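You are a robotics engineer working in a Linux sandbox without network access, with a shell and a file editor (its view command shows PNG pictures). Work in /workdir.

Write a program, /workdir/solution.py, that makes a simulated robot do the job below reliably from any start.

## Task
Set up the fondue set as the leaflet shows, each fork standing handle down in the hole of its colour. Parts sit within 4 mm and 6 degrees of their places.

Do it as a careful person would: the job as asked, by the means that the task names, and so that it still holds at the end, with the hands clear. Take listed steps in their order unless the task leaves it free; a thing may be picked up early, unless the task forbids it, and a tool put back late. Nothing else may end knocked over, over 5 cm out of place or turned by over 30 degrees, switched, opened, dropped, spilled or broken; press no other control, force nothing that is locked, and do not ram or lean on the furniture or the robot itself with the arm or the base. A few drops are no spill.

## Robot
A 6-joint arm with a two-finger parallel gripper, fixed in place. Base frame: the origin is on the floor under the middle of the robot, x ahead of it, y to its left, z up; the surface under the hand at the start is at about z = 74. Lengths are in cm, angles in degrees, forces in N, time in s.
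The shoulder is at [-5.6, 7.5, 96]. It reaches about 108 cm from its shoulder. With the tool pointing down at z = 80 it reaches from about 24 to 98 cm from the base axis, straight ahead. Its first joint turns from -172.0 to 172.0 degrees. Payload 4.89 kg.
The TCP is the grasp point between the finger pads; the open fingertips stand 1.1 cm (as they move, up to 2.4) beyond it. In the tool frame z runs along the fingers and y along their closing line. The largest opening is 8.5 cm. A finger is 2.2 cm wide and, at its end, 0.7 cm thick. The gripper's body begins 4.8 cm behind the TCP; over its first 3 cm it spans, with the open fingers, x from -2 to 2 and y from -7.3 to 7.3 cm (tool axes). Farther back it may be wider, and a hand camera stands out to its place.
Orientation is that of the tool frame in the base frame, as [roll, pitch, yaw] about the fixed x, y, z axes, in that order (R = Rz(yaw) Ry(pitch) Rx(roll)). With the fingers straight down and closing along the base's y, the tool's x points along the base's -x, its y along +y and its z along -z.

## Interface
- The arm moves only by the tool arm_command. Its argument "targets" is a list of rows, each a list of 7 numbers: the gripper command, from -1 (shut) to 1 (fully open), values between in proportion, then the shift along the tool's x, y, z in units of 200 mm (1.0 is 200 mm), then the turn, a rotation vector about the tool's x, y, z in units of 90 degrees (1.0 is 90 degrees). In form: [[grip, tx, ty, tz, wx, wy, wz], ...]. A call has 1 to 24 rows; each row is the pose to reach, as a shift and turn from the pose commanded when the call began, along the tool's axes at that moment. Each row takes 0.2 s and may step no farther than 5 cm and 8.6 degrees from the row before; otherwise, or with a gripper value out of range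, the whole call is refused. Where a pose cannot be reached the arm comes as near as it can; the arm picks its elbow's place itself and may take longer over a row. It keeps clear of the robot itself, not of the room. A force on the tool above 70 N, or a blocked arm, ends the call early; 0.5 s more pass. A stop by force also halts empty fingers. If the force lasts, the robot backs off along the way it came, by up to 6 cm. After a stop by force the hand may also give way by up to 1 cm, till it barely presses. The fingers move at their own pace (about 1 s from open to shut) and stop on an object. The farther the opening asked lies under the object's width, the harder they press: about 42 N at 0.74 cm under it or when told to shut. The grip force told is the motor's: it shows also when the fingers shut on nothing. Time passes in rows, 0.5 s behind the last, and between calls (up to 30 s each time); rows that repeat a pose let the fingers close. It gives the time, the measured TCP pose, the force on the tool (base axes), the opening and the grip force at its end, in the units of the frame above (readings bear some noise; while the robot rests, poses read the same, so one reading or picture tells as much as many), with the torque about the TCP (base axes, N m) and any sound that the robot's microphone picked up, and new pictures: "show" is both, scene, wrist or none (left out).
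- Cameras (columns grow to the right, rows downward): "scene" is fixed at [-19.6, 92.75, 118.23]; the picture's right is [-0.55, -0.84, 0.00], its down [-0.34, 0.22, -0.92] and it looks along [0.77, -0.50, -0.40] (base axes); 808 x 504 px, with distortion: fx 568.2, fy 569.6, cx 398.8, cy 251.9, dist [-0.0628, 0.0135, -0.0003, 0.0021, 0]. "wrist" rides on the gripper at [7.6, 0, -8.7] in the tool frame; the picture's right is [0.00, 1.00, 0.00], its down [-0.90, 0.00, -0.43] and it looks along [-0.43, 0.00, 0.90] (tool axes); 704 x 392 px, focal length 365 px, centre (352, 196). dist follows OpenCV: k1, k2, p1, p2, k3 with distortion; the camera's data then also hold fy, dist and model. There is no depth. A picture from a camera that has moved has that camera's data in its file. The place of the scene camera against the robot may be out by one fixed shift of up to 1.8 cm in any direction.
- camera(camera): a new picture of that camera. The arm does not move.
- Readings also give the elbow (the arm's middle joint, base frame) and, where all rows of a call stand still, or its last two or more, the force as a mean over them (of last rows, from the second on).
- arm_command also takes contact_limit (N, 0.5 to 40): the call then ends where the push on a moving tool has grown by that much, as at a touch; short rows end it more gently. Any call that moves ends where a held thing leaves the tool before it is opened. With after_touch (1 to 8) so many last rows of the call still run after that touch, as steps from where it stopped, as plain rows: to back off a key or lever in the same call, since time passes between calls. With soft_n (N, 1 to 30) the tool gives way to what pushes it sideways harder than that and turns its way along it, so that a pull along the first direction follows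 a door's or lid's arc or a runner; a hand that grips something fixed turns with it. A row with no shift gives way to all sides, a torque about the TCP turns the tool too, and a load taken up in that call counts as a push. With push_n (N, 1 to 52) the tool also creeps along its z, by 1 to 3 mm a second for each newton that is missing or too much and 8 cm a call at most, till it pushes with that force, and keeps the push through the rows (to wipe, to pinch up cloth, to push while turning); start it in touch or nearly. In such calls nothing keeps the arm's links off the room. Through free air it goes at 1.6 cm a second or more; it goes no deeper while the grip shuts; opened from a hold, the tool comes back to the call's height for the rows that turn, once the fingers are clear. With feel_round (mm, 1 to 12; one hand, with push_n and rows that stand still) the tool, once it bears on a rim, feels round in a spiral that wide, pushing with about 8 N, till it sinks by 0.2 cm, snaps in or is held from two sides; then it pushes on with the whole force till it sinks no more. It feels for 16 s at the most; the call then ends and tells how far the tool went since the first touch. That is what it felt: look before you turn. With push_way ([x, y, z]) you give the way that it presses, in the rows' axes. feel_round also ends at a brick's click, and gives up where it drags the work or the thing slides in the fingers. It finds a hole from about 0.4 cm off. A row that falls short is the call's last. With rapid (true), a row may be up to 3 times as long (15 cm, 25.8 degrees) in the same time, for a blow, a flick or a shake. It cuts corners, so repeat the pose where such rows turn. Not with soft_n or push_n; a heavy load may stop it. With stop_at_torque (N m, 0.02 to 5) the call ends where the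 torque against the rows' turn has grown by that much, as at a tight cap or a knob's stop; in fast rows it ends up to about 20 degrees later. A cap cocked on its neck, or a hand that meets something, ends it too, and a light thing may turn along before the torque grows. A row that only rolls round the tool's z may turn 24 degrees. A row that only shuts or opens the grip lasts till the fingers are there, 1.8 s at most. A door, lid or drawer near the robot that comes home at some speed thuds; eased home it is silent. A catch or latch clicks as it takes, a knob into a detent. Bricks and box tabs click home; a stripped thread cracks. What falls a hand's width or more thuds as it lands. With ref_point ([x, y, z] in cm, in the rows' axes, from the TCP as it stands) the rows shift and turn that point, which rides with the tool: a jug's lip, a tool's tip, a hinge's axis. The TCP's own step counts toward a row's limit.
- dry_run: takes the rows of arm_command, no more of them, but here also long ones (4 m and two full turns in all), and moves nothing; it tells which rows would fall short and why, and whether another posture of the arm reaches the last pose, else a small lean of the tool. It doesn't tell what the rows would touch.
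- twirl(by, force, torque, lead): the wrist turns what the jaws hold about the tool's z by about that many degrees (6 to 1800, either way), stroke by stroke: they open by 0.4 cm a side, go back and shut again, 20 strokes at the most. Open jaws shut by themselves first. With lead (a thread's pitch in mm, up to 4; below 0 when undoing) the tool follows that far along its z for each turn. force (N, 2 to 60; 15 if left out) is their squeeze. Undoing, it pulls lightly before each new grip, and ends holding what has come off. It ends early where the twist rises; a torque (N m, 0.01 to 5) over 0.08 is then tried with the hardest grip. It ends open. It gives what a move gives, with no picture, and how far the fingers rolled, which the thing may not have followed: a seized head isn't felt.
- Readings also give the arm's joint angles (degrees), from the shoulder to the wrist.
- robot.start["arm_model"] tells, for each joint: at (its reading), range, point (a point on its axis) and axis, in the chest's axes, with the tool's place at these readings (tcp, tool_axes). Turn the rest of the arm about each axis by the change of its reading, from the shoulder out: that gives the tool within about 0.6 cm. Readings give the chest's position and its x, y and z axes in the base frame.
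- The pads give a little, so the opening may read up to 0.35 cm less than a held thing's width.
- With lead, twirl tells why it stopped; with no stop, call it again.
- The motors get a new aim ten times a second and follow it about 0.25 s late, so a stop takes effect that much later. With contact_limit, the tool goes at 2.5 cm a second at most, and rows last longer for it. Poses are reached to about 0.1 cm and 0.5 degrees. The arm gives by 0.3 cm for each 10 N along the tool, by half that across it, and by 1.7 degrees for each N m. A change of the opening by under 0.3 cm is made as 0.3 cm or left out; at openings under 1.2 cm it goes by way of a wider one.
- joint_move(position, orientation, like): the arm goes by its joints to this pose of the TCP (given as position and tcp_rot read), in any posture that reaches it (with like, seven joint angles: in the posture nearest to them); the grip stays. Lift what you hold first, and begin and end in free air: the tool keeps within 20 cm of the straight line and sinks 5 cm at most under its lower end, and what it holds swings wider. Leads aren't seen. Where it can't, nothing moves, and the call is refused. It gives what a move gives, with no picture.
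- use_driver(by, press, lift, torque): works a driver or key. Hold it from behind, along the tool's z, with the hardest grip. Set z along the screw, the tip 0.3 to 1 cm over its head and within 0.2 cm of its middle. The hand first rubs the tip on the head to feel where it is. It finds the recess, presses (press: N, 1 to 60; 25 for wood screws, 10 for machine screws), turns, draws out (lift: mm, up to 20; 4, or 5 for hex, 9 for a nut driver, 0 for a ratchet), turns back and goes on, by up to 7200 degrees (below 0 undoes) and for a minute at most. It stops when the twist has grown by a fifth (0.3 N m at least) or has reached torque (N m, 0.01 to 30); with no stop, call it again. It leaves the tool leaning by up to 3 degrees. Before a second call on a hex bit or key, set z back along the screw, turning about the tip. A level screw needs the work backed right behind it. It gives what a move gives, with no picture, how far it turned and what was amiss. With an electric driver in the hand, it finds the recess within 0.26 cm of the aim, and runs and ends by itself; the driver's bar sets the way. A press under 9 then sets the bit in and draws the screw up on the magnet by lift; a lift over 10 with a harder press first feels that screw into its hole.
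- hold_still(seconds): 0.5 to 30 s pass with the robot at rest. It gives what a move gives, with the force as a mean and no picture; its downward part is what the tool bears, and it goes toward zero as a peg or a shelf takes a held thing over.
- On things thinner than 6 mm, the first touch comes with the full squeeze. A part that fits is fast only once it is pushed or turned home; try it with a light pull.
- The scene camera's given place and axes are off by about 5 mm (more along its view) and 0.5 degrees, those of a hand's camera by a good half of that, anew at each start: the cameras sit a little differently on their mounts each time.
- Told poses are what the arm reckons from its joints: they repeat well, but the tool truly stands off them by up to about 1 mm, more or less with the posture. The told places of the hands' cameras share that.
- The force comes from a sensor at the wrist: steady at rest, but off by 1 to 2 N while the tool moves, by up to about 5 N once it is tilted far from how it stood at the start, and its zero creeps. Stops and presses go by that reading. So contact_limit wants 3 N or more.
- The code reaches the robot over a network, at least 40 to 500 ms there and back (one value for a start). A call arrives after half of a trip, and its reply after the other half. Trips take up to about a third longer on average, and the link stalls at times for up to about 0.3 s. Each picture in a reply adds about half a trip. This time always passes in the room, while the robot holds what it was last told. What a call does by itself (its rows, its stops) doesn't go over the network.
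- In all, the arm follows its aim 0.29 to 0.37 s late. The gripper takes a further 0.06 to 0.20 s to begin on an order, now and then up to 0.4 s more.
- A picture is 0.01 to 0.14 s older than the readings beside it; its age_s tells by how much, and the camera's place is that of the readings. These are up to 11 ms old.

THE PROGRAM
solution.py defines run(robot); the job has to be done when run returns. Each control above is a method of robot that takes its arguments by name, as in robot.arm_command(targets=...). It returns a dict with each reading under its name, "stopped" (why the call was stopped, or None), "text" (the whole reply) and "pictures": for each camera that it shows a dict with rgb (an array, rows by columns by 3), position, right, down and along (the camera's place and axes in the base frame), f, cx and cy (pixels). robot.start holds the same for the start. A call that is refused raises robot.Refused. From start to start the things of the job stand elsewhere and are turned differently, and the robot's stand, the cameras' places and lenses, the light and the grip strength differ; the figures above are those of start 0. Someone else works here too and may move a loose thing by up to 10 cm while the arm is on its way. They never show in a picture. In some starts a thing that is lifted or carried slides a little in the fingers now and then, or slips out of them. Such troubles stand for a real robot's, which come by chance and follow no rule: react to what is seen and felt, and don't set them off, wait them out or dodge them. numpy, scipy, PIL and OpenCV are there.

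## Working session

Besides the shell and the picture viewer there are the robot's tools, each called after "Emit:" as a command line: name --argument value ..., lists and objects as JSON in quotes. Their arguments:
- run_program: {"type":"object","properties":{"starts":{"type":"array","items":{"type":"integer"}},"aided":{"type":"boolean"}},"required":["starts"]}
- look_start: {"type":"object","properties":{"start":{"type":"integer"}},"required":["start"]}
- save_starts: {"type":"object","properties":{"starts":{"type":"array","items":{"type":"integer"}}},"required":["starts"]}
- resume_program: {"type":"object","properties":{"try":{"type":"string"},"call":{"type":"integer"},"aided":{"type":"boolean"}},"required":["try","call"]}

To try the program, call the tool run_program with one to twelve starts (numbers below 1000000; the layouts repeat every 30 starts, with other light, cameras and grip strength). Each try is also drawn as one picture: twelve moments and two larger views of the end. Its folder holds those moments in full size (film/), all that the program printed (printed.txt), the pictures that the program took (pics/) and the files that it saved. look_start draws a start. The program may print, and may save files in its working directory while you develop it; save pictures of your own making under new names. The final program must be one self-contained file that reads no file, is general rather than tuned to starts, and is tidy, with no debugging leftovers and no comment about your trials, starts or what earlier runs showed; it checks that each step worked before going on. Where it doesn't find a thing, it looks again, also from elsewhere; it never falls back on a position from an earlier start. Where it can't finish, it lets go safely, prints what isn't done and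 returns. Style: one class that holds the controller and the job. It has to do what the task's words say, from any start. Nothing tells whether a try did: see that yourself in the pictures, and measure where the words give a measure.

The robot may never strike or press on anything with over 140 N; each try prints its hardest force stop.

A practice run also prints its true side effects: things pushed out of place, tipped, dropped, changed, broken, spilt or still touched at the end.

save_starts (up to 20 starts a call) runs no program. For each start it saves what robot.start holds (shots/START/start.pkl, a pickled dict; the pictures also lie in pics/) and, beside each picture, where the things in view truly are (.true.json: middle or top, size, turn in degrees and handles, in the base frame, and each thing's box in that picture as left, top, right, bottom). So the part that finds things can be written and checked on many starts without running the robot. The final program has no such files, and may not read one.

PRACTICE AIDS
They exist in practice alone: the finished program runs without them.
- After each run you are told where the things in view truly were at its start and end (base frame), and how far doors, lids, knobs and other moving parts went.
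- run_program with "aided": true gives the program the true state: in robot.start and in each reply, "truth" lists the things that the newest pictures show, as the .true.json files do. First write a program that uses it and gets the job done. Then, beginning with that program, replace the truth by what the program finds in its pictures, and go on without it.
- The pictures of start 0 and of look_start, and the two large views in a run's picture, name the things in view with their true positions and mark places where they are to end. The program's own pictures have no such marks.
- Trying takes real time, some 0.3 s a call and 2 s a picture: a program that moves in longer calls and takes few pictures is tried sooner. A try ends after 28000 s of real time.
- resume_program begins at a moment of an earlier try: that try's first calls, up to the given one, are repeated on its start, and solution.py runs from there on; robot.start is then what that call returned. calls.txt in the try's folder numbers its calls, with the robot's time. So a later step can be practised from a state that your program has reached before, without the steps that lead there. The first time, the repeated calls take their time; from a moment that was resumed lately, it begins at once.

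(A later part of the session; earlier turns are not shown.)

```bash
cd /workdir && cat src/d_job.py
```

```text
class Setback(Exception):
    """A step went wrong."""


class Fondue:
    """The controller and the job."""

    def __init__(self, robot):
        self.robot = robot
        self.read(robot.start)
        self.asked = self.opening
        picture = robot.start["pictures"]["wrist"]
        camera = frame(picture["position"])
        axes = np.stack([picture["right"], picture["down"], picture["along"]], 1)
        camera[:3, :3] = Rotation.from_matrix(axes).as_matrix()
        self.mount = inverse(self.tool) @ camera
        self.table = 74.0
        self.board = None
        self.leaflet = leaflet()
        self.parts = sum(self.leaflet, [])
        self.rack = []
        self.held = None  # the part in the hand
        self.hold = None  # its pose in tool axes

    # ------------------------------------------------------------ moving

    def read(self, reply):
        self.reply = reply
        self.opening = reply["opening"]
        self.tool = frame(reply["position"])
        self.tool[:3, :3] = Rotation.from_euler("xyz", reply["tcp_rot"], degrees=True).as_matrix()

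    def move(self, *goals, opening=None, stride=4.0, rest=0, show=False, **options):
        """Goes through the goals. Returns False if the move was cut short."""
        if opening is not None:
            self.asked = opening
        corners = [self.tool, *goals]
        path = sum((line(a, b, stride) for a, b in zip(corners, goals)), []) + corners[-1:] * rest
        while path:
            rows, path = inverse(self.tool) @ path[:24], path[24:]
            turns = Rotation.from_matrix(rows[:, :3, :3]).as_rotvec(degrees=True)
            targets = np.c_[np.full(len(rows), 2 * self.asked / WIDEST - 1), rows[:, :3, 3] / 20, turns / 90]
            if show and not path:
                options["show"] = "wrist"
            try:
                self.read(self.robot.arm_command(targets=targets.tolist(), **options))
            except self.robot.Refused:
                return False
            stopped = self.reply["stopped"] or ""
            if self.held and ("left the tool" in stopped or self.opening < self.held.width - 0.35):
                self.held.pose, self.held = self.tool @ self.hold, None
                raise Setback("it slipped out of the fingers")
            if stopped or "out of reach" in self.reply["text"]:
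                return False
        return True

    def over(self, tool):
        """The pose above this one, upright enough and high enough to travel from."""
        yaw, tilt, _ = hand_angles(tool)
        return hand((*tool[:2, 3], max(tool[2, 3], self.table + 24)), yaw, np.clip(tilt, -20, 10))

    def travel(self, goal, **options):
        """Goes to the goal over the tops of all things. Returns whether it got there."""
        return self.move(*(within_reach(self.over(tool)) for tool in (self.tool, goal)), goal, **options)

    def carry(self, goal, **options):
        """Takes the held part to the goal, with the hand upright and 3 cm over the things on the way."""
        here, there = self.tool[:3, 3], goal[:3, 3]
        (yaw, tilt, _), (new_yaw, new_tilt, _) = hand_angles(self.tool), hand_angles(goal)
        tilt = min(tilt, new_tilt, key=abs)
        path = [self.tool]
        for corner in (hand(here, yaw, tilt), hand(here, new_yaw, tilt), hand(there, new_yaw, tilt), goal):
            path += line(path[-1], corner, 2)
        body = np.r_[hand_body(self.opening), apply(self.hold, self.held.body)]
        posts = self.posts(self.held) + [(0, 0, np.inf, self.board[2, 3])]
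        heights = []
        for tool in path:
            beside, above = distances(apply(tool, body), posts)
            heights.append(tool[2, 3] + 3 - above[beside < 1.5].min())
        heights[-1] = max(heights[-1], goal[2, 3])
        index = np.arange(len(path))
        heights = (heights - 2 * np.maximum(abs(index[:, None] - index) - 2, 0)).max(1)
        path = [raised(tool, height - tool[2, 3]) for tool, height in zip(path, heights)]
        if not self.move(*path, goal, stride=3, **options):
            raise Setback("the arm was stopped on its way")

    def settle(self, goal):
        """Goes to a pose close by as exactly as the arm can."""
        for _ in range(4):
            self.move(goal, stride=2, rest=1)
            if np.linalg.norm((self.tool - goal)[:3] @ (0, 0, 5, 1)) < 0.05:
                break

    def posts(self, but=None):
        """The things that stand up, each as (x, y, radius, top)."""
        return self.rack + [(*part.pose[:2, 3], part.radius, part.pose[2, 3] + part.height) for part in self.parts
                            if part is not but and part.pose is not None and lean(part.pose) < 45]

    def trouble(self, tool, opening, posts):
        """0 for a tool pose that is in reach and has room; about 200 where it begins to be neither."""
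        body = hand_body(opening)
        swept = np.concatenate([apply(backed(tool, back), body) for back in (0, 3, 6)])
        room = min(np.maximum(*distances(swept, posts)).min(initial=1.5),
                   apply(tool, body[body[:, 2] < -4])[:, 2].min() - self.table - 1.5)
        return 130 * (1.5 - room) + 1000 * max(0, -room) + 130 * max(strain(tool), strain(backed(tool, 3)))

    # ------------------------------------------------------------ looking

    def look(self):
        """The picture that the last move ended with, else a new one."""
        if "wrist" not in self.reply.get("pictures", {}):
            self.move(rest=1, show=True)
        return make_view(self.reply["pictures"]["wrist"], self.tool @ self.mount, self.tool, self.opening)

    def gaze(self, point, distance, turn=0, tilt=0):
        """Looks at a point from this far; turn is the yaw away from the arm's own direction."""
        eye = self.mount[:3, 3] + distance * np.array([-0.29, 0, 0.957])
        tool = within_reach(hand(point, bearing(point) + turn, tilt) @ frame(-eye))
        beside, above = distances(apply(tool, hand_body(WIDEST)), self.posts())
        tool = within_reach(raised(tool, 2.5 - above[beside < 4].min(initial=2.5)))
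        self.travel(tool, opening=None if self.held else WIDEST, rest=1, show=True)
        return self.look()

    def stations(self):
        """Points to look at, from the likeliest on, that together cover all the table within reach."""
        if self.board is None:
            scene = self.robot.start["pictures"]["scene"]
            eye, along = np.array(scene["position"]), np.array(scene["along"])
            centre = bearing(eye + along * (self.table - eye[2]) / along[2])
        else:
            centre = bearing(self.board[:2, 3])
        for turn, radius in ((25, 72), (-25, 72), (0, 62), (30, 55), (-30, 55), (20, 85), (-20, 85),
                             (60, 65), (-60, 65), (0, 42), (95, 65), (-95, 65)):
            yield radius * heading(np.clip(centre + turn, -110, 110)) + self.table * UP

    def find_board(self):
        """Finds the board: first where it last stood, then anywhere."""
        known = [] if self.board is None else [(apply(self.board, (8, 0, 0))[0], turn) for turn in (0, -50, 50)]
        for point, turn in known + [(point, 0) for point in self.stations()]:
            if self.track_board(self.gaze(point, 40, turn, -10)):
                return
        raise Setback("the board is not to be seen")

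    def track_board(self, view):
        """Brings the board's pose up to date if this picture shows it."""
        if self.board is not None:
            pose = search([view], BOARD, self.board, np.array([0.1, 0.1, 0.05, 0.02, 0.02, 0.2]))
            if edge_match(view, BOARD, pose)[1] > 24:
                self.board = pose
                return True
        for merit, pose in detect(view, BOARD_MARKS, frame((self.table + BOARD_THICKNESS) * UP))[:1]:
            if merit > 0.6:
                for part in self.parts:
                    if part.done:
                        part.pose = pose @ inverse(self.board) @ part.pose
                self.board = pose
                return True
        return False

    def calibrate(self):
        """Finds how the camera truly sits on the hand, and the board, from views at several angles."""
        views, poses = [], []
        for distance, turn, tilt in ((38, 0, -5), (25, 0, 22), (30, -75, -25), (24, 0, -18), (30, 75, -25),
                                     (28, 75, 10), (28, -75, 10)):
            view = self.gaze(apply(self.board, (4, 0, 0))[0], distance, turn, tilt)
            pose = search([view], BOARD, self.board, np.array([0.6, 0.6, 0.4, 0.3, 0.3, 1.5]))
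            if match(view, BOARD, pose) > 0.6:
                views.append(view)
                poses.append(pose)
        if len(views) < 5:
            raise Setback("the board was lost from sight")
        spread = np.array([1, 1, 1, 0.03, 0.03, 3, 0.3, 0.3, 0.3, 0.5, 0.5, 0.5])
        board = frame(poses[0][:3, 3], bearing(poses[0][:2, 0]) * UP)
        edges = [nearest_edges(view, BOARD, pose, 1.5) for view, pose in zip(views, poses)]

        def errors(x):
            for view in views:
                view.camera = view.tool @ nudge(self.mount, (x * spread)[6:])
            pose = nudge(board, (x * spread)[:6])
            return np.r_[np.concatenate([misfit(v, BOARD, pose, e) for v, e in zip(views, edges)]) / 2, x]

        solved = least_squares(errors, np.zeros(12))
        if np.median(abs(solved.fun)) > 0.5:
            raise Setback("the views of the board disagree")
        self.board = nudge(board, (solved.x * spread)[:6])
        self.mount = nudge(self.mount, (solved.x * spread)[6:])
        self.table = self.board[2, 3] - BOARD_THICKNESS

    def is_vacant(self, part, pose):
        """Whether this place is free of the parts that are set up and of the part's twins."""
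        return all(np.linalg.norm(middle(part, pose) - middle(other, other.pose)) > 0.8 for other in self.parts
                   if other is not part and other.pose is not None and (other.done or other.waiting is part.waiting))

    def spot(self, view, part, near=None):
        """Where this picture shows the part waiting, if anywhere."""
        rest = raised(part.rest, self.table + TRAY_FLOOR)
        for merit, pose in detect(view, part.waiting, rest, near, 60 if near is None else 14, count=6):
            if merit > 0.6 and self.is_vacant(part, pose):
                return pose
        return None

    def survey(self):
        """Looks over the table till all parts have been seen, and notes where each could be set down again."""
        for point in self.stations():
            view = self.gaze(point, 44, 0, -8)
            for part in self.parts:
                if part.pose is None:
                    part.pose = self.spot(view, part)
            if all(part.pose is not None for part in self.parts):
                break
        seen = [part for part in self.parts if part.pose is not None]
        legs = [part for part in seen if part.waiting is RACKED_LEG]
        for leg, pose in zip(legs, sorted((leg.pose for leg in legs), key=lambda pose: gap(pose, self.board))):
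            leg.pose = pose
            self.rack.append((*pose[:2, 3], 2, self.table + 2))
        for part in seen:
            part.homes = [part.pose]
        vacated = [part.pose[:3, 3] for part in seen if part.waiting is CUP or part.waiting is TEA_LIGHT]
        for leg in legs if vacated else []:
            spot = np.mean(vacated, 0) + leg.radius * UP
            leg.homes += [frame(spot, (bearing(spot) + turn) * UP) @ LYING @ frame(-5 * UP) for turn in (0, -35, 35)]

    def guesses(self, views, part, near=None):
        """The points in these pictures that look most like the part: as it waits, fallen, or as high as its seat."""
        fallen = raised(LYING, part.radius) if part.rod else frame()
        forms = ((part.waiting, raised(part.rest, self.table + TRAY_FLOOR)),
                 (part.fallen, raised(fallen, self.table + BOARD_THICKNESS / 2)),
                 (part.seated, frame((self.board[2, 3] + part.seat[2, 3]) * UP)))
        found = [guess for view in views for form, rest in forms
                 for guess in detect(view, form, rest, near, 60 if near is None else 25)]
        return [middle(part, pose) for merit, pose in sorted(found, key=lambda guess: -guess[0])
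                if merit > 0.42 and self.is_vacant(part, pose)][:3 * len(views)]

    def leads(self, part):
        """Points where the part may be: whatever looks like it near its last place, that place, then anywhere."""
        if part.pose is not None:
            last = middle(part, part.pose)
            last[2] = self.table + 2 if part.rod else max(self.table + 2, last[2] - 4)
            yield from self.guesses([self.gaze(last, 34, turn, -8) for turn in (-45, 45)], part, last)
            yield last
        for point in self.stations():
            yield from self.guesses([self.gaze(point, 44, 0, -8)], part)

    def hunt(self, part, point):
        """Looks from three sides for a part that may lie anyhow; yields match, shape, pose and pictures."""
        views = [self.gaze(point, 20 + 2 * part.radius, turn, 12) for turn in (-75, 0, 75)]
        if part.fallen is FALLEN_LEG:
            forms = [(RACKED_LEG, (0, 12)), (FALLEN_LEG, (40, 140))]
        else:
            forms = [(part.fallen, (0, 140 if part.rod else 95 if part.radius < 3 else 60))]
        for form, leans in forms:
            for pose in locate(views, form, point + UP, leans, self.table):
                if self.is_vacant(part, pose):
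                    merits = np.array([match(view, form, pose) for view in views])
                    failures = sum(gap(pose, tool) < 8 for tool in part.misses)
                    yield (np.average(np.sort(merits), weights=(1, 2, 1)) - 0.02 * failures, form, pose,
                           [view for view, merit in zip(views, merits) if merit > 0.35])

    def sight(self, part):
        """Finds the part from close by; returns its shape and the pictures that show it."""
        if part.pose is not None and not part.astray:
            point = middle(part, part.pose)
            view = self.gaze(point, 22 + part.radius, -45)
            pose = self.spot(view, part, point)
            if pose is not None:
                part.pose = pose
                return part.waiting, [view]
        part.astray, visited, found = True, [], []
        for point in self.leads(part):
            while len(visited) < 12 and all(np.linalg.norm(point - other) > 3 for other in visited):
                visited.append(point)
                for find in sorted(self.hunt(part, point), key=lambda find: -find[0])[:1]:
                    if find[0] > 0.42:
                        found.append(find)
                        point = middle(part, find[2])
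            if any(find[0] > 0.58 - 0.02 * len(visited) for find in found):
                break
        if not found:
            raise Setback("it is not to be seen")
        _, form, part.pose, views = max(found, key=lambda find: find[0])
        return form, views

    # ------------------------------------------------------------ taking and placing

    def grip_for(self, part):
        """The best grip on the part as it lies, in its own axes; grips like those that failed count less."""
        if part.rod:
            part.pose = rolled(part.pose, UP if lean(part.pose) > 15 else self.board[:3, 0])
        rim = [(x, y, 0) for x in np.arange(-8, 15) for y in np.arange(-7.5, 8) if abs(x - 3) > 10 or abs(y) > 7]
        posts = self.posts(part) + [(x, y, 1, z) for x, y, z in apply(self.board, rim)]
        choices = []
        for handicap, grip in part.grips:
            tool = part.pose @ grip
            trouble = self.trouble(tool, part.open, posts) if lean(tool @ DOWN) < 72 else np.inf
            if trouble < 500:
                yaw, tilt, roll = hand_angles(tool)
                repeats = sum(max(0, 1 - gap(tool, old) / 4) * (tool[:3, 1] @ old[:3, 1]) ** 2 for old in part.misses)
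                awkward = abs(wrap(yaw - bearing(tool[:2, 3]))) + 3 * abs(roll) + 8 * max(0, abs(tilt) - 35)
                cost = handicap + trouble + awkward + 400 * repeats
                choices.append((cost, grip))
        if not choices:
            raise Setback("it lies so that it can't be gripped")
        return min(choices, key=lambda choice: choice[0])[1]

    def pick(self, part):
        """Takes the part and lifts it."""
        form, views = self.sight(part)
        grip = self.grip_for(part)
        part.misses.append(part.pose @ grip)
        if not self.travel(within_reach(backed(part.pose @ grip, 6)), opening=part.open, rest=1, show=True):
            raise Setback("the arm was stopped on its way")
        views.append(self.look())
        spread = np.array([0.2, 0.2, 0.1, 0.3, 0.3, 1.5])
        part.pose = search(views, form, part.pose, spread, frame(middle(part, part.pose)))
        if edge_match(views[-1], form, part.pose)[0] < 0.3:
            raise Setback("it is no longer where it was seen")
        tool = part.pose @ grip
        self.move(backed(tool, 5.5 if lean(part.pose) < 45 else 3), stride=2)
        if self.move(tool, stride=0.3, contact_limit=7):
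            self.settle(tool)
        elif np.linalg.norm((self.tool - tool)[:3, 3]) < (1.2 if part.rod else 0.5):
            self.move(backed(self.tool, 0.15), rest=1)
        else:
            raise Setback("the fingers met something")
        self.move(opening=part.squeeze, rest=5)
        if abs(self.opening - part.width) > 0.25:
            raise Setback("the fingers did not close on it")
        part.misses.pop()
        hold = inverse(self.tool) @ part.pose
        pinch = apply(hold @ grip, PINCH * UP)[0]
        square = np.degrees(np.cross(hold[:3, 2], unit(hold[:3, 2] * (1, 0, 1))))
        self.held, self.hold = part, frame(pinch * (1, 0, 1), square) @ frame(-pinch) @ hold
        self.move(raised(self.tool, 4), stride=1)
        self.check_hold()

    def check_hold(self):
        if lean(self.hold @ DOWN) > (78 if self.held.rod else 15):
            raise Setback("it can't be stood up in this grip")

    def gauge(self, view, felt=False):
        """Brings the part's pose in the hand up to date; felt tells that a touch has given its height."""
        part = self.held
        axes = frame(apply(view.tool, PINCH * UP)[0], hand_angles(view.tool)[0] * UP)
        twist = 0.1 if part.rod else 1.5
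        firm = np.array([0.08, 0.03, 0.02 if felt else 0.08, 0.3, 0.7, twist])
        slid = np.array([0.3, 0.03, 0.02 if felt else 0.6, 0.3, 2, twist])
        pose = view.tool @ self.hold
        cases = [(0, search([view], part.held, pose, firm, axes)),
                 (0.05, search([view], part.held, pose, slid, axes, effort=4))]
        if part.fallen is FALLEN_LEG and lean(self.hold @ DOWN) > 45 and not felt:
            upended = pose @ frame(part.height * UP, (180, 0, 0))
            cases.append((0.05, search([view], part.held, upended, slid, axes, effort=4)))
        merits = [match(view, part.held, pose) - doubt for doubt, pose in cases]
        if max(merits) > 0.25:
            self.hold = inverse(view.tool) @ cases[np.argmax(merits)][1]
            self.check_hold()

    def seat_for(self, part):
        """The part's place on the board, turned as suits the hand."""
        slanted = lean(self.hold @ DOWN) > 45
        yaw = bearing(self.board[:2, 0 if slanted else 1])

        def cost(seat):
            tool = self.aim(seat, 0)
            return abs(wrap(hand_angles(tool)[0] - yaw)) + self.trouble(tool, part.open, self.posts(part))

        return min((part.seat @ frame(turn=turn * UP) for turn in part.turns), key=cost)

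    def aim(self, seat, height):
        """The tool pose that holds the part this high over its seat."""
        return raised(self.board @ seat, height) @ inverse(self.hold)

    def approach(self, part, felt):
        """Carries the part to where the camera sees it and the board just ahead; returns its seat."""
        for checked in (False, True):
            seat, before = self.seat_for(part), self.board
            tool = self.aim(seat, part.entry + 3)
            self.carry(within_reach(frame(tool[:3, 2] * (-8, -8, 0)) @ tool), rest=1, show=True)
            view = self.look()
            self.gauge(view, felt)
            if (self.track_board(view) and gap(before, self.board) < 1) or checked:
                return seat
            self.find_board()

    def is_down(self, part, seat):
        """Whether the held part has sunk into its seat."""
        if not part.rod:
            self.gauge(self.look())
        return (self.tool @ self.hold)[2, 3] - (self.board @ seat)[2, 3] < (0.9 if part.rod else 0.3)

    def insert(self, part):
        """Lowers the part into its seat by touch; after a miss it looks again and feels round."""
        for attempt in range(4):
            seat = self.approach(part, felt=attempt > 0 and part.rod)
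            self.move(self.aim(seat, part.entry + 3), stride=2)
            self.settle(self.aim(seat, part.entry + 0.8))
            self.move(raised(self.tool, -part.entry - 2), stride=0.15, contact_limit=7, show=not part.rod)
            if attempt and not self.is_down(part, seat):
                self.move(rest=3, push_n=8, push_way=(-UP @ self.tool[:3, :3]).tolist(), feel_round=4)
            if self.is_down(part, seat):
                return
            pose = self.tool @ self.hold
            if part.rod:
                self.hold = inverse(self.tool) @ raised(pose, self.board[2, 3] - pose[2, 3])
            self.move(raised(self.tool, 3), stride=1)
        raise Setback("it does not go into its place")

    def release(self, opening):
        """Lets go and draws the hand back along the fingers."""
        if self.held:
            self.held.pose, self.held = self.tool @ self.hold, None
        self.move(opening=opening, rest=4)
        self.move(backed(self.tool, 6), stride=2)

    def put_back(self, part):
        """Sets the held part down where it, or another part, stood at first."""
        turns = (0,) if part.rod or part.fallen.period else range(0, 360, 30)
        tools = [home @ frame(turn=turn * UP) @ inverse(self.hold)
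                 for home in part.homes or [part.pose] for turn in turns]
        tool = min(tools, key=lambda tool: 5 * lean(tool @ DOWN) + self.trouble(tool, part.open, self.posts(part)))
        self.carry(raised(tool, 3))
        self.move(raised(tool, -1), stride=0.15, contact_limit=6)

    def is_seated(self, part):
        """Whether two pictures from different sides show the part in its place."""
        views = []
        for turn in (-25, 65, 20, -70):
            views.append(self.gaze(middle(part, self.board @ part.seat), 24 + part.radius, turn, 20))
            self.track_board(views[-1])
            if len(views) > 1:
                goal = self.board @ part.seat
                spread = np.array([0.15, 0.15, 0.1, 1, 1, 2])
                pose = search(views, part.seated, goal, spread, frame(middle(part, goal)))
                shift = np.linalg.norm((pose - goal) @ (0, 0, part.height / 2, 1))
                turned = abs(bearing((inverse(goal) @ pose)[:2, 0])) if part.seated.period else 0
                shown = sum(match(view, part.seated, pose) > 0.33 for view in views)
                if shown > 1 and shift < 0.4 and max(lean(pose), turned) < 4.5:
                    part.pose = pose
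                    return True
        return False

    # ------------------------------------------------------------ the job

    def put(self, part):
        """Puts one part in its place, unless it proves to be there."""
        if part.astray or part.done:
            self.find_board()
            if part.pose is not None and gap(part.pose, self.board @ part.seat) < 2 and self.is_seated(part):
                return
            part.astray, part.done = True, False
        self.pick(part)
        self.insert(part)
        self.release(part.width + 1.4)
        if not self.is_seated(part):
            raise Setback("it does not sit in its place")

    def recover(self, part):
        """Frees the hand after a setback."""
        part.astray = True
        if self.held:
            with suppress(Setback):
                self.put_back(part)
        self.release(max(self.asked, part.open))

    def prepare(self):
        """Finds the board and the parts. Returns whether the board was found."""
        for _ in range(3):
            try:
                self.find_board()
                self.calibrate()
                self.survey()
                return True
            except Setback as setback:
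                print(setback)
        return False

    def accomplish(self, step):
        """Does one step of the leaflet. After a setback it goes over all parts of the step again."""
        for _ in range(4):
            smooth = True
            for part in step:
                for _ in range(2):
                    try:
                        self.put(part)
                        part.done = True
                        break
                    except Setback as setback:
                        print(f"{part.name}: {setback}")
                        smooth = False
                        self.recover(part)
            if smooth:
                break
        return all(part.done for part in step)

    def work(self):
        if self.prepare():
            for step in self.leaflet:
                if not self.accomplish(step):
                    break
        self.move(self.over(self.tool))
        left = [part.name for part in self.parts if not part.done]
        print("Not done: " + ", ".join(left) if left else "The fondue set is set up.")


def run(robot):
    Fondue(robot).work()
```

```bash
cd /workdir && cat src/a_head.py src/b_vision.py
```

```text
"""Sets up a fondue set: candle cup, tea light, three legs, ring, pot and three forks.

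Things are found by fitting their outlines to the pictures of the wrist camera. A pose is a
4 x 4 matrix; a part's origin is the middle of its foot and its z is its axis. Units: cm, degrees.
"""
from contextlib import suppress
from types import SimpleNamespace

import cv2
import numpy as np
from scipy.optimize import least_squares
from scipy.spatial.transform import Rotation

UP = np.array([0.0, 0.0, 1.0])


# ---------------------------------------------------------------- geometry

def frame(shift=(0, 0, 0), turn=(0, 0, 0)):
    """The pose, or stack of poses, with this shift and rotation vector."""
    shift, turn = np.broadcast_arrays(np.asarray(shift, float), np.asarray(turn, float))
    pose = np.zeros(shift.shape[:-1] + (4, 4))
    turn = Rotation.from_rotvec(np.radians(turn).reshape(-1, 3)).as_matrix()
    pose[..., :3, :3] = turn.reshape(shift.shape[:-1] + (3, 3))
    pose[..., :3, 3], pose[..., 3, 3] = shift, 1
    return pose


def inverse(pose):
    return np.linalg.inv(pose)


def apply(pose, points):
    return np.asarray(points) @ np.swapaxes(pose[..., :3, :3], -1, -2) + pose[..., None, :3, 3]


def heading(yaw):
    yaw = np.radians(yaw)
    return np.stack([np.cos(yaw), np.sin(yaw), 0 * yaw], -1)


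def bearing(vector):
    return np.degrees(np.arctan2(vector[1], vector[0]))


def wrap(angle, period=360):
    return (angle + period / 2) % period - period / 2


def unit(vectors):
    return vectors / (np.linalg.norm(vectors, axis=-1, keepdims=True) + 1e-9)


def lean(pose):
    """The angle between a pose's z and the vertical."""
    return np.degrees(np.arccos(np.clip(pose[..., 2, 2], -1, 1)))


def gap(a, b):
    """The distance between the origins of two poses, seen from above."""
    return np.linalg.norm(a[:2, 3] - b[:2, 3])


def fingertip(opening):
    """How far the fingertips stand beyond the TCP; they swing on an arc."""
    return np.sqrt(5.67 ** 2 - (opening / 2 - 0.55) ** 2) - 3.2


# ---------------------------------------------------------------- the parts
# An outline has one row for each edge point. A circular edge is told by the slopes of the two faces
# that meet there (90 faces up, 0 outward); it shows if just one of them faces the camera or, where
# it is a crease with contrast, if either does. A wall shows its two sides.

FLAT, TOP, FOOT, COLLAR = (90, 90), (90, 0), (0, -90), (0, 0)


def circle(radius, z, faces=FLAT, at=(0, 0), count=None, crease=True):
    count = count or int(np.clip(14 * radius, 12, 48))
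    return [(*at, z, *out, *np.cross(UP, out), radius, *faces, crease, 0)
            for out in heading(np.arange(count) * 360 / count)]


def wall(radius, start, end, count):
    """start and end are points on the axis, or heights; radius may differ between them."""
    start, end = (point * UP if np.isscalar(point) else np.array(point) for point in (start, end))
    return [(*centre, 0, 0, 0, *unit(end - start), width, 0, 0, 0, side) for side in (-1, 1)
            for centre, width in zip(np.linspace(start, end, count), np.linspace(*np.resize(radius, 2), count))]


def patch(colour, radius, z, at=(0, 0), count=8):
    """Points round a circle that show this colour."""
    return [(colour, np.array([*at, z]) + radius * heading(np.arange(count) * 360 / count))]


def stripe(colour, heights):
    """Points along a rod's axis that show this colour."""
    return [(colour, np.outer([z], UP)) for z in heights]


def shape(outline, colours=(), period=0, blank=None):
    """period is the turn about its axis after which the part looks the same, 0 if it is round;
    blank is a shape whose edges must not show."""
    table = np.array(outline, float)
    return SimpleNamespace(
        centre=table[:, :3], out=table[:, 3:6], along=table[:, 6:9], radius=table[:, 9],
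        faces=heading(table[:, 10:12].T), crease=table[:, 12] > 0, side=table[:, 13],
        table=table, colours=colours, period=period, blank=blank)


BOARD_THICKNESS, TRAY_FLOOR, RECESS_DEPTH, HOLE_DEPTH = 2.8, 0.4, 0.6, 2.2
LEG_HOLES = [5.8 * heading(angle)[:2] for angle in (210, 90, 330)]
FORK_HOLES = {"blue": (11.8, 5.0), "yellow": (11.8, 0.0), "red": (11.8, -5.0)}

# The board's origin is the middle of the recess, level with the top; x points to the fork holes.
BOARD_MARKS = shape(sum((circle(1.355, 0, at=at, count=24) for at in FORK_HOLES.values()), []),
                    sum((patch(colour, 1.0, 0, at) for colour, at in FORK_HOLES.items()), []), period=360)
BOARD = shape(sum((circle(1.355, 0, at=at, count=24) + circle(0.66, 0, at=at) for at in FORK_HOLES.values()), [])
              + sum((circle(0.635, 0, at=at, count=16) for at in LEG_HOLES), []), BOARD_MARKS.colours)
CUP = shape(circle(2.41, 1.58, TOP) + circle(2.39, 0.02, FOOT, count=24) + circle(2.15, 1.6, count=12),
            patch("brass", 2.2, 1.6) + patch("brass", 1.2, 1.0))
TEA_LIGHT = shape(circle(1.92, 1.7, TOP, count=36) + circle(1.9, 0.05, FOOT, count=12), patch("pale", 1.2, 1.7))
RING = shape(circle(6.89, 0.8, TOP) + circle(4.46, 0.8) + circle(6.9, 0, FOOT, count=24)
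             + sum((circle(0.425, 0.8, at=at) for at in LEG_HOLES), []),
             patch("dark", 5.0, 0.8, count=12) + patch("dark", 6.5, 0.8, count=12), period=120)
POT = shape(circle(5.475, 6.22, count=64) + wall((0.93, 1.13), (-6.8, 0, 4.86), (-9.6, 0, 5.25), 8),
            patch("red", 0.4, 5.0, (-8.5, 0)) + patch("cream", 4.6, 6.0, count=5)
            + [("red", np.linspace((-7.4, 0.7 * side, 4.95), (-9.7, 0.85 * side, 5.25), 7)) for side in (-1, 1)],
            period=360)

LEG_TOP = circle(0.61, 8.8, TOP) + circle(0.3, 8.8, COLLAR, count=8) + wall(0.3, 9.1, 9.5, 2)
RACKED_LEG = shape(LEG_TOP + wall(0.6, 2.4, 8.4, 8) + circle(0.69, 1.6, COLLAR))
SEATED_LEG = shape(LEG_TOP + wall(0.6, 3.0, 8.4, 8) + circle(0.635, HOLE_DEPTH, COLLAR))
HELD_LEG = shape(LEG_TOP + wall(0.6, 0.5, 8.4, 10) + circle(0.6, 0.2, (0, -40), count=20, crease=False)
                 + circle(0.41, 0, (-30, -90)))
FALLEN_LEG = shape(circle(0.6, 8.8, COLLAR, count=8) + wall(0.27, 8.95, 9.35, 3) + wall((0.24, 0.14), 9.5, 9.9, 3)
                   + wall(0.6, 0.5, 8.6, 16) + circle(0.6, 0.33, (0, -30), count=16, crease=False)
                   + circle(0.41, 0, (-30, -90), count=16, crease=False),
                   stripe("gleam", (4.5, 2.0, 3.3, 5.8, 7.0, 8.2)),
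                   blank=shape(wall(0.6, 9.2, 10.6, 4) + wall(0.6, -1.2, -0.4, 2) + wall(0.2, -1.0, -0.3, 3)))

FORK_TOP = circle(0.59, 7.45, (0, 25), count=16) + circle(0.385, 8.0, (25, 90), count=16) + wall(0.2, 8.8, 14, 5)
FORK = (FORK_TOP + wall(0.595, 0.6, 7.2, 8) + circle(0.595, 0.24, (0, -33), count=20, crease=False)
        + circle(0.39, 0, (-33, -90), crease=False))
SEATED_FORK = FORK_TOP + wall(0.595, 2.8, 7.2, 8)


# ---------------------------------------------------------------- pictures

def colour_maps(lab):
    """For each colour name, how well (0 to 1) each pixel shows it."""
    light, chroma = lab[..., 0], np.hypot(lab[..., 1], lab[..., 2])
    hue = np.degrees(np.arctan2(lab[..., 2], lab[..., 1]))
    purity = chroma / (light + 16)
    ridges = cv2.morphologyEx(cv2.GaussianBlur(light, (0, 0), 1.3), cv2.MORPH_TOPHAT, np.ones((13, 13)))

    def ramp(value, none, full):
        return np.clip((value - none) / (full - none), 0, 1)

    def near(centre, width):
        return ramp(abs(wrap(hue - centre)), width + 10, width)

    return {
        "red": near(32, 10) * ramp(purity, 0.4, 0.6),
        "yellow": near(83, 12) * ramp(purity, 0.47, 0.6),
        "blue": near(280, 20) * ramp(purity, 0.15, 0.3),
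        "brass": near(88, 22) * np.maximum(ramp(purity, 0.42, 0.55), ramp(light, 88, 95)),
        "pale": ramp(light, 45, 65) * ramp(purity, 0.3, 0.2),
        "cream": ramp(light, 30, 45) * ramp(purity, 0.42, 0.3) * near(85, 25),
        "gleam": cv2.dilate(ramp(purity, 0.3, 0.2) * ramp(ridges, 2, 6), np.ones((5, 5))),
        "dark": ramp(light, 52, 42) * ramp(chroma, 12, 7),
    }


def make_view(picture, camera, tool, opening):
    """Prepares a picture: its colours, its edges by direction, and the pixels that no finger hides."""
    lab = cv2.cvtColor(picture["rgb"].astype(np.float32) / 255, cv2.COLOR_RGB2Lab)
    lab = cv2.GaussianBlur(lab, (0, 0), 0.7)
    across, down = cv2.Sobel(lab, -1, 1, 0) / 8, cv2.Sobel(lab, -1, 0, 1) / 8
    power = (across ** 2 + down ** 2).sum(2)
    noise = np.sqrt(np.median(power))
    edges = np.dstack([(across ** 2 - down ** 2).sum(2), 2 * (across * down).sum(2)])
    edges /= (power + (2.5 * noise) ** 2)[..., None]
    view = SimpleNamespace(
        camera=camera, tool=tool, f=picture["f"], centre=np.array([picture["cx"], picture["cy"]]),
        lab=lab, noise=noise, colours=colour_maps(lab), free=np.ones(lab.shape[:2], np.float32),
        edges=[edges, cv2.GaussianBlur(edges, (0, 0), 1.5) * 1.5, cv2.GaussianBlur(edges, (0, 0), 4) * 2.5])
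    pad = [(x, y, z) for x in (-1.1, 1.1) for y, z in ((0, 0), (0.75, 0), (1.3, -2), (1.5, -4), (0, -6))]
    link = [(1.3, 1.0, -3.7), (1.3, 3.0, -4.3), (1.3, 4.0, -7), (-1, 0, -7)]
    for side in (-1, 1):
        for body in (pad, link):
            corners = (np.array(body) + (0, opening / 2, fingertip(opening))) * (1, side, 1)
            hull = cv2.convexHull(project(view, apply(tool, corners)).round().astype(np.int32))
            cv2.fillConvexPoly(view.free, hull, 0)
    view.free = cv2.erode(view.free, np.ones((5, 5)), borderValue=0)
    return view


def project(view, points):
    local = (points - view.camera[:3, 3]) @ view.camera[:3, :3]
    return local[..., :2] / np.maximum(local[..., 2:], 1e-3) * view.f + view.centre


def sample(image, pixels):
    """The image's values at these pixels; 0 outside."""
    flat = np.clip(pixels.reshape(-1, 2), -9, 9999).astype(np.float32)
    rows = np.resize(flat, (len(flat) // 1000 + 1, 1000, 2))
    values = cv2.remap(image, rows, None, cv2.INTER_LINEAR)
    return values.reshape(rows.size // 2, -1)[:len(flat)].reshape(pixels.shape[:-1] + image.shape[2:])


def trace(view, part, poses):
    """A part's outline in a picture: pixels, unit normals, and which points face the camera."""
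    eye = np.einsum("...ji,...j->...i", poses[..., :3, :3], view.camera[:3, 3] - poses[..., :3, 3])
    eye = eye[..., None, :] - part.centre
    across = np.cross(part.along, eye)
    graze = np.minimum(part.radius / (np.linalg.norm(across, axis=-1) + 1e-9), 1)[..., None]
    across = unit(across)
    flank = graze * np.cross(across, part.along) + np.sqrt(1 - graze ** 2) * part.side[:, None] * across
    walls = part.side != 0
    out = np.where(walls[:, None], flank, part.out)
    beside = (out * eye).sum(-1) - part.radius
    first, second = (face[:, 0] * beside + face[:, 1] * eye[..., 2] > 0 for face in part.faces)
    end_on = abs((unit(eye) * part.along).sum(-1)) > 0.85
    facing = np.where(walls, graze[..., 0] < 1, ((first != second) | (first & part.crease)) & ~end_on)
    points = part.centre + part.radius[:, None] * out
    pixels = project(view, apply(poses, points))
    tangent = unit(project(view, apply(poses, points + 0.01 * part.along)) - pixels)
    return pixels, tangent[..., ::-1] * (1, -1), facing


def edge_match(view, part, poses, blur=0):
    """How well the picture's edges follow the outline (up to 1), and how many points they bear out."""
    pixels, normals, facing = trace(view, part, poses)
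    seen = facing * (sample(view.free, pixels) > 0.5)
    edges = sample(view.edges[blur], pixels)
    x, y = normals[..., 0], normals[..., 1]
    support = (np.minimum(edges[..., 0] * (x * x - y * y) + edges[..., 1] * 2 * x * y, 1) * seen).sum(-1)
    return support / (0.7 * seen + 0.3 * facing + 1e-3).sum(-1), support


def colour_match(view, part, poses):
    """How well the part's colours show (0 to 1), where they are in sight."""
    if not part.colours:
        return np.ones(poses.shape[:-2])
    shown = seen = total = 0
    for colour, points in part.colours:
        pixels = project(view, apply(poses, points))
        free = sample(view.free, pixels)
        shown = shown + (sample(view.colours[colour], pixels) * free).sum(-1)
        seen, total = seen + free.sum(-1), total + len(points)
    return shown / np.maximum(seen, 0.4 * total)


def match(view, part, poses, blur=0):
    edges = edge_match(view, part, poses, blur)[0]
    if part.blank:
        edges = edges - 0.35 * np.maximum(edge_match(view, part.blank, poses, blur)[0], 0)
    return edges * (0.25 + 0.75 * colour_match(view, part, poses))


def nearest_edges(view, part, pose, reach):
    """The edge next to each outline point: which points have one, its pixel, normal and weight."""
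    pixels, normals, facing = trace(view, part, pose)
    steps = np.arange(-reach - 1.5, reach + 2, 0.5)
    lines = pixels[:, None] + steps[:, None] * normals[:, None]
    profile = sample(view.lab, lines)
    slope = np.linalg.norm(profile[:, 2:] - profile[:, :-2], axis=2)
    left, middle, right = slope[:, :-2], slope[:, 1:-1], slope[:, 2:]
    strength = middle / (middle + 5 * view.noise)
    peaks = (middle > left) & (middle >= right) & (middle > 1.5 * view.noise)
    merit = peaks * strength * np.exp(-0.5 * (steps[2:-2] / (0.6 * reach)) ** 2)
    best = np.arange(len(pixels)), merit.argmax(1)
    curve = np.minimum((left - 2 * middle + right)[best], -1e-6)
    offset = steps[2:-2][best[1]] + 0.25 * (left - right)[best] / curve
    found = pixels + offset[:, None] * normals
    good = facing & (merit[best] > 0) & (sample(view.free, pixels) > 0.5) & (sample(view.free, found) > 0.5)
    return good, found[good], normals[good], strength[best][good]


def misfit(view, part, pose, edges):
    good, found, normals, weight = edges
    return ((trace(view, part, pose)[0][good] - found) * normals).sum(1) * weight


def nudge(pose, change, axes=None):
    """The pose after a small shift and turn (six numbers) in these axes, else in its own."""
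    step = frame(change[..., :3], change[..., 3:])
    return pose @ step if axes is None else axes @ step @ inverse(axes) @ pose


def fit(views, part, pose, spread, axes=None, start=np.zeros(6), reaches=(4, 2.5, 1.5)):
    """Draws a pose onto the edges; spread tells how far each of its six numbers may be off."""
    x = start / spread
    for reach in reaches:
        edges = [nearest_edges(view, part, nudge(pose, x * spread, axes), reach) for view in views]

        def errors(x):
            moved = nudge(pose, x * spread, axes)
            pixels = np.concatenate([misfit(v, part, moved, e) for v, e in zip(views, edges)]) / (0.2 * reach)
            return np.r_[np.sign(pixels) * np.sqrt(np.log1p(pixels ** 2)), x]

        x = least_squares(errors, x, max_nfev=8).x
    return nudge(pose, x * spread, axes)


def search(views, part, pose, spread, axes=None, effort=1):
    """Like fit, for a pose that may be off by many pixels: tries ever closer clouds of poses first."""
    random = np.random.default_rng(0)
    best = np.zeros((1, 6))
    for scale, count in ((1, 1500), (0.4, 600), (0.15, 400), (0.06, 300)):
        parents = best[random.integers(len(best), size=effort * count)]
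        cloud = np.r_[best, parents + scale * random.normal(size=parents.shape)]
        poses = nudge(pose, cloud * spread, axes)
        merit = np.mean([match(view, part, poses, scale > 0.2) for view in views], 0) - 0.003 * (cloud ** 2).sum(1)
        best = cloud[np.argsort(-merit)[:15]]
    return fit(views, part, pose, spread, axes, best[0] * spread, (2.5, 1.5))


def detect(view, part, rest, near=None, radius=60, count=4):
    """The likeliest places of a part in one picture, each with its match, best first.

    rest is the pose that the part would have at x = y = 0 and yaw 0.
    """
    middle = view.camera[:2, 3] if near is None else near[:2]
    key = part.colours[0][1].mean(0) if part.colours else part.centre.mean(0)
    key = apply(rest, key)[0]
    distance = view.camera[2, 3] - key[2]
    ticks = np.arange(-radius, radius, 2.5 * distance / view.f)
    spots = np.stack(np.meshgrid(ticks, ticks, key[2]), -1).reshape(-1, 3)
    spots = spots[np.hypot(*spots.T[:2]) < radius] + (*middle, 0)
    spots = spots[sample(view.free, project(view, spots)) > 0.5]
    turn = frame(-key) @ rest
    if part.colours:
        colour, points = part.colours[0]
        shown = sample(view.colours[colour], project(view, spots[:, None] + apply(turn, points)))
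        spots = spots[shown.mean(1) > 0.45]
    period = part.period if lean(rest) < 1 else 360
    yaws = np.arange(0, period, 4.0) if period else np.zeros(1)
    found, sparse = [], shape(part.table[::7])
    for some in np.array_split(spots, len(spots) * len(yaws) // 20000 + 1):
        poses = (frame(some[:, None], yaws[:, None] * UP) @ turn).reshape(-1, 4, 4)
        poses = poses[colour_match(view, part, poses) > 0.45]
        poses = poses[np.argsort(-match(view, sparse, poses, blur=1))[:1000]]
        found.append((match(view, part, poses, blur=1), poses))
    merit, poses = map(np.concatenate, zip(*found))
    results = []
    while len(results) < count and merit.max(initial=0) > 0.15:
        best = poses[merit.argmax()]
        merit[np.linalg.norm(poses[:, :2, 3] - best[:2, 3], axis=1) < 1.5] = 0
        best = fit([view], part, best, np.array([0.3, 0.3, 0.2, 0.1, 0.1, 3]), frame(best[:3, 3]))
        results.append((float(match(view, part, best)), best))
    return sorted(results, key=lambda result: -result[0])


def locate(views, part, point, leans, floor):
    """The poses that fit all pictures best, for a part near this point that leans within these limits."""
    random = np.random.default_rng(0)
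    centre = frame(min(part.centre[:, 2].max(), 10) / 2 * UP)
    size = np.median(np.linalg.norm(part.centre - centre[:3, 3], axis=1) + part.radius)
    sparse = shape(part.table[::3], part.colours)

    def rate(measure, form, poses, *blur):
        merits = []
        for some in np.array_split(poses.reshape(-1, 4, 4) @ inverse(centre), poses.size // 80000 + 1):
            angles = lean(some)
            lowest = (apply(some, sparse.centre)[..., 2] - np.outer(heading(angles)[:, 1], sparse.radius)).min(1)
            possible = (lowest > floor - 0.3) & (angles >= leans[0]) & (angles <= leans[1])
            merits.append(possible * np.mean([measure(view, form, some, *blur) for view in views], 0))
        return np.concatenate(merits).reshape(poses.shape[:-2])

    count = 400000
    turns = random.uniform(*leans, (count, 1)) * heading(random.uniform(0, 360, count))
    poses = frame(random.normal(point, (1.8, 1.8, 2 + size / 5), (count, 3)), turns)
    poses = poses @ frame(turn=random.uniform(-180, 180, (count, 1)) * UP)
    colours = rate(colour_match, part, poses)
    poses = poses[colours >= min(0.6, np.quantile(colours, 0.97))][:count // 4]
    poses = poses[np.argsort(-rate(match, sparse, poses, 1))]
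    for keep, stride, blur in ((600, 0.3, 2), (400, 0.2, 1), (300, 0.15, 1), (200, 0.1, 0), (150, 0.1, 0),
                               (100, 0.1, 0), (60, 0.05, 0), (30, 0.05, 0), (15, 0.02, 0)):
        sizes = stride * np.array([1, 1, 1, 57 / size, 57 / size, 100 if part.period else 0])
        changes = sizes * random.standard_t(2, (keep, 9000 // keep, 6))
        changes[:, 0] = 0
        changes[:, -3:, 3] += 180
        cloud = nudge(poses[:keep, None], changes)
        merits = rate(match, part, cloud, blur)
        poses = cloud[np.arange(keep), merits.argmax(1)][np.argsort(-merits.max(1))]
    return poses @ inverse(centre)
```

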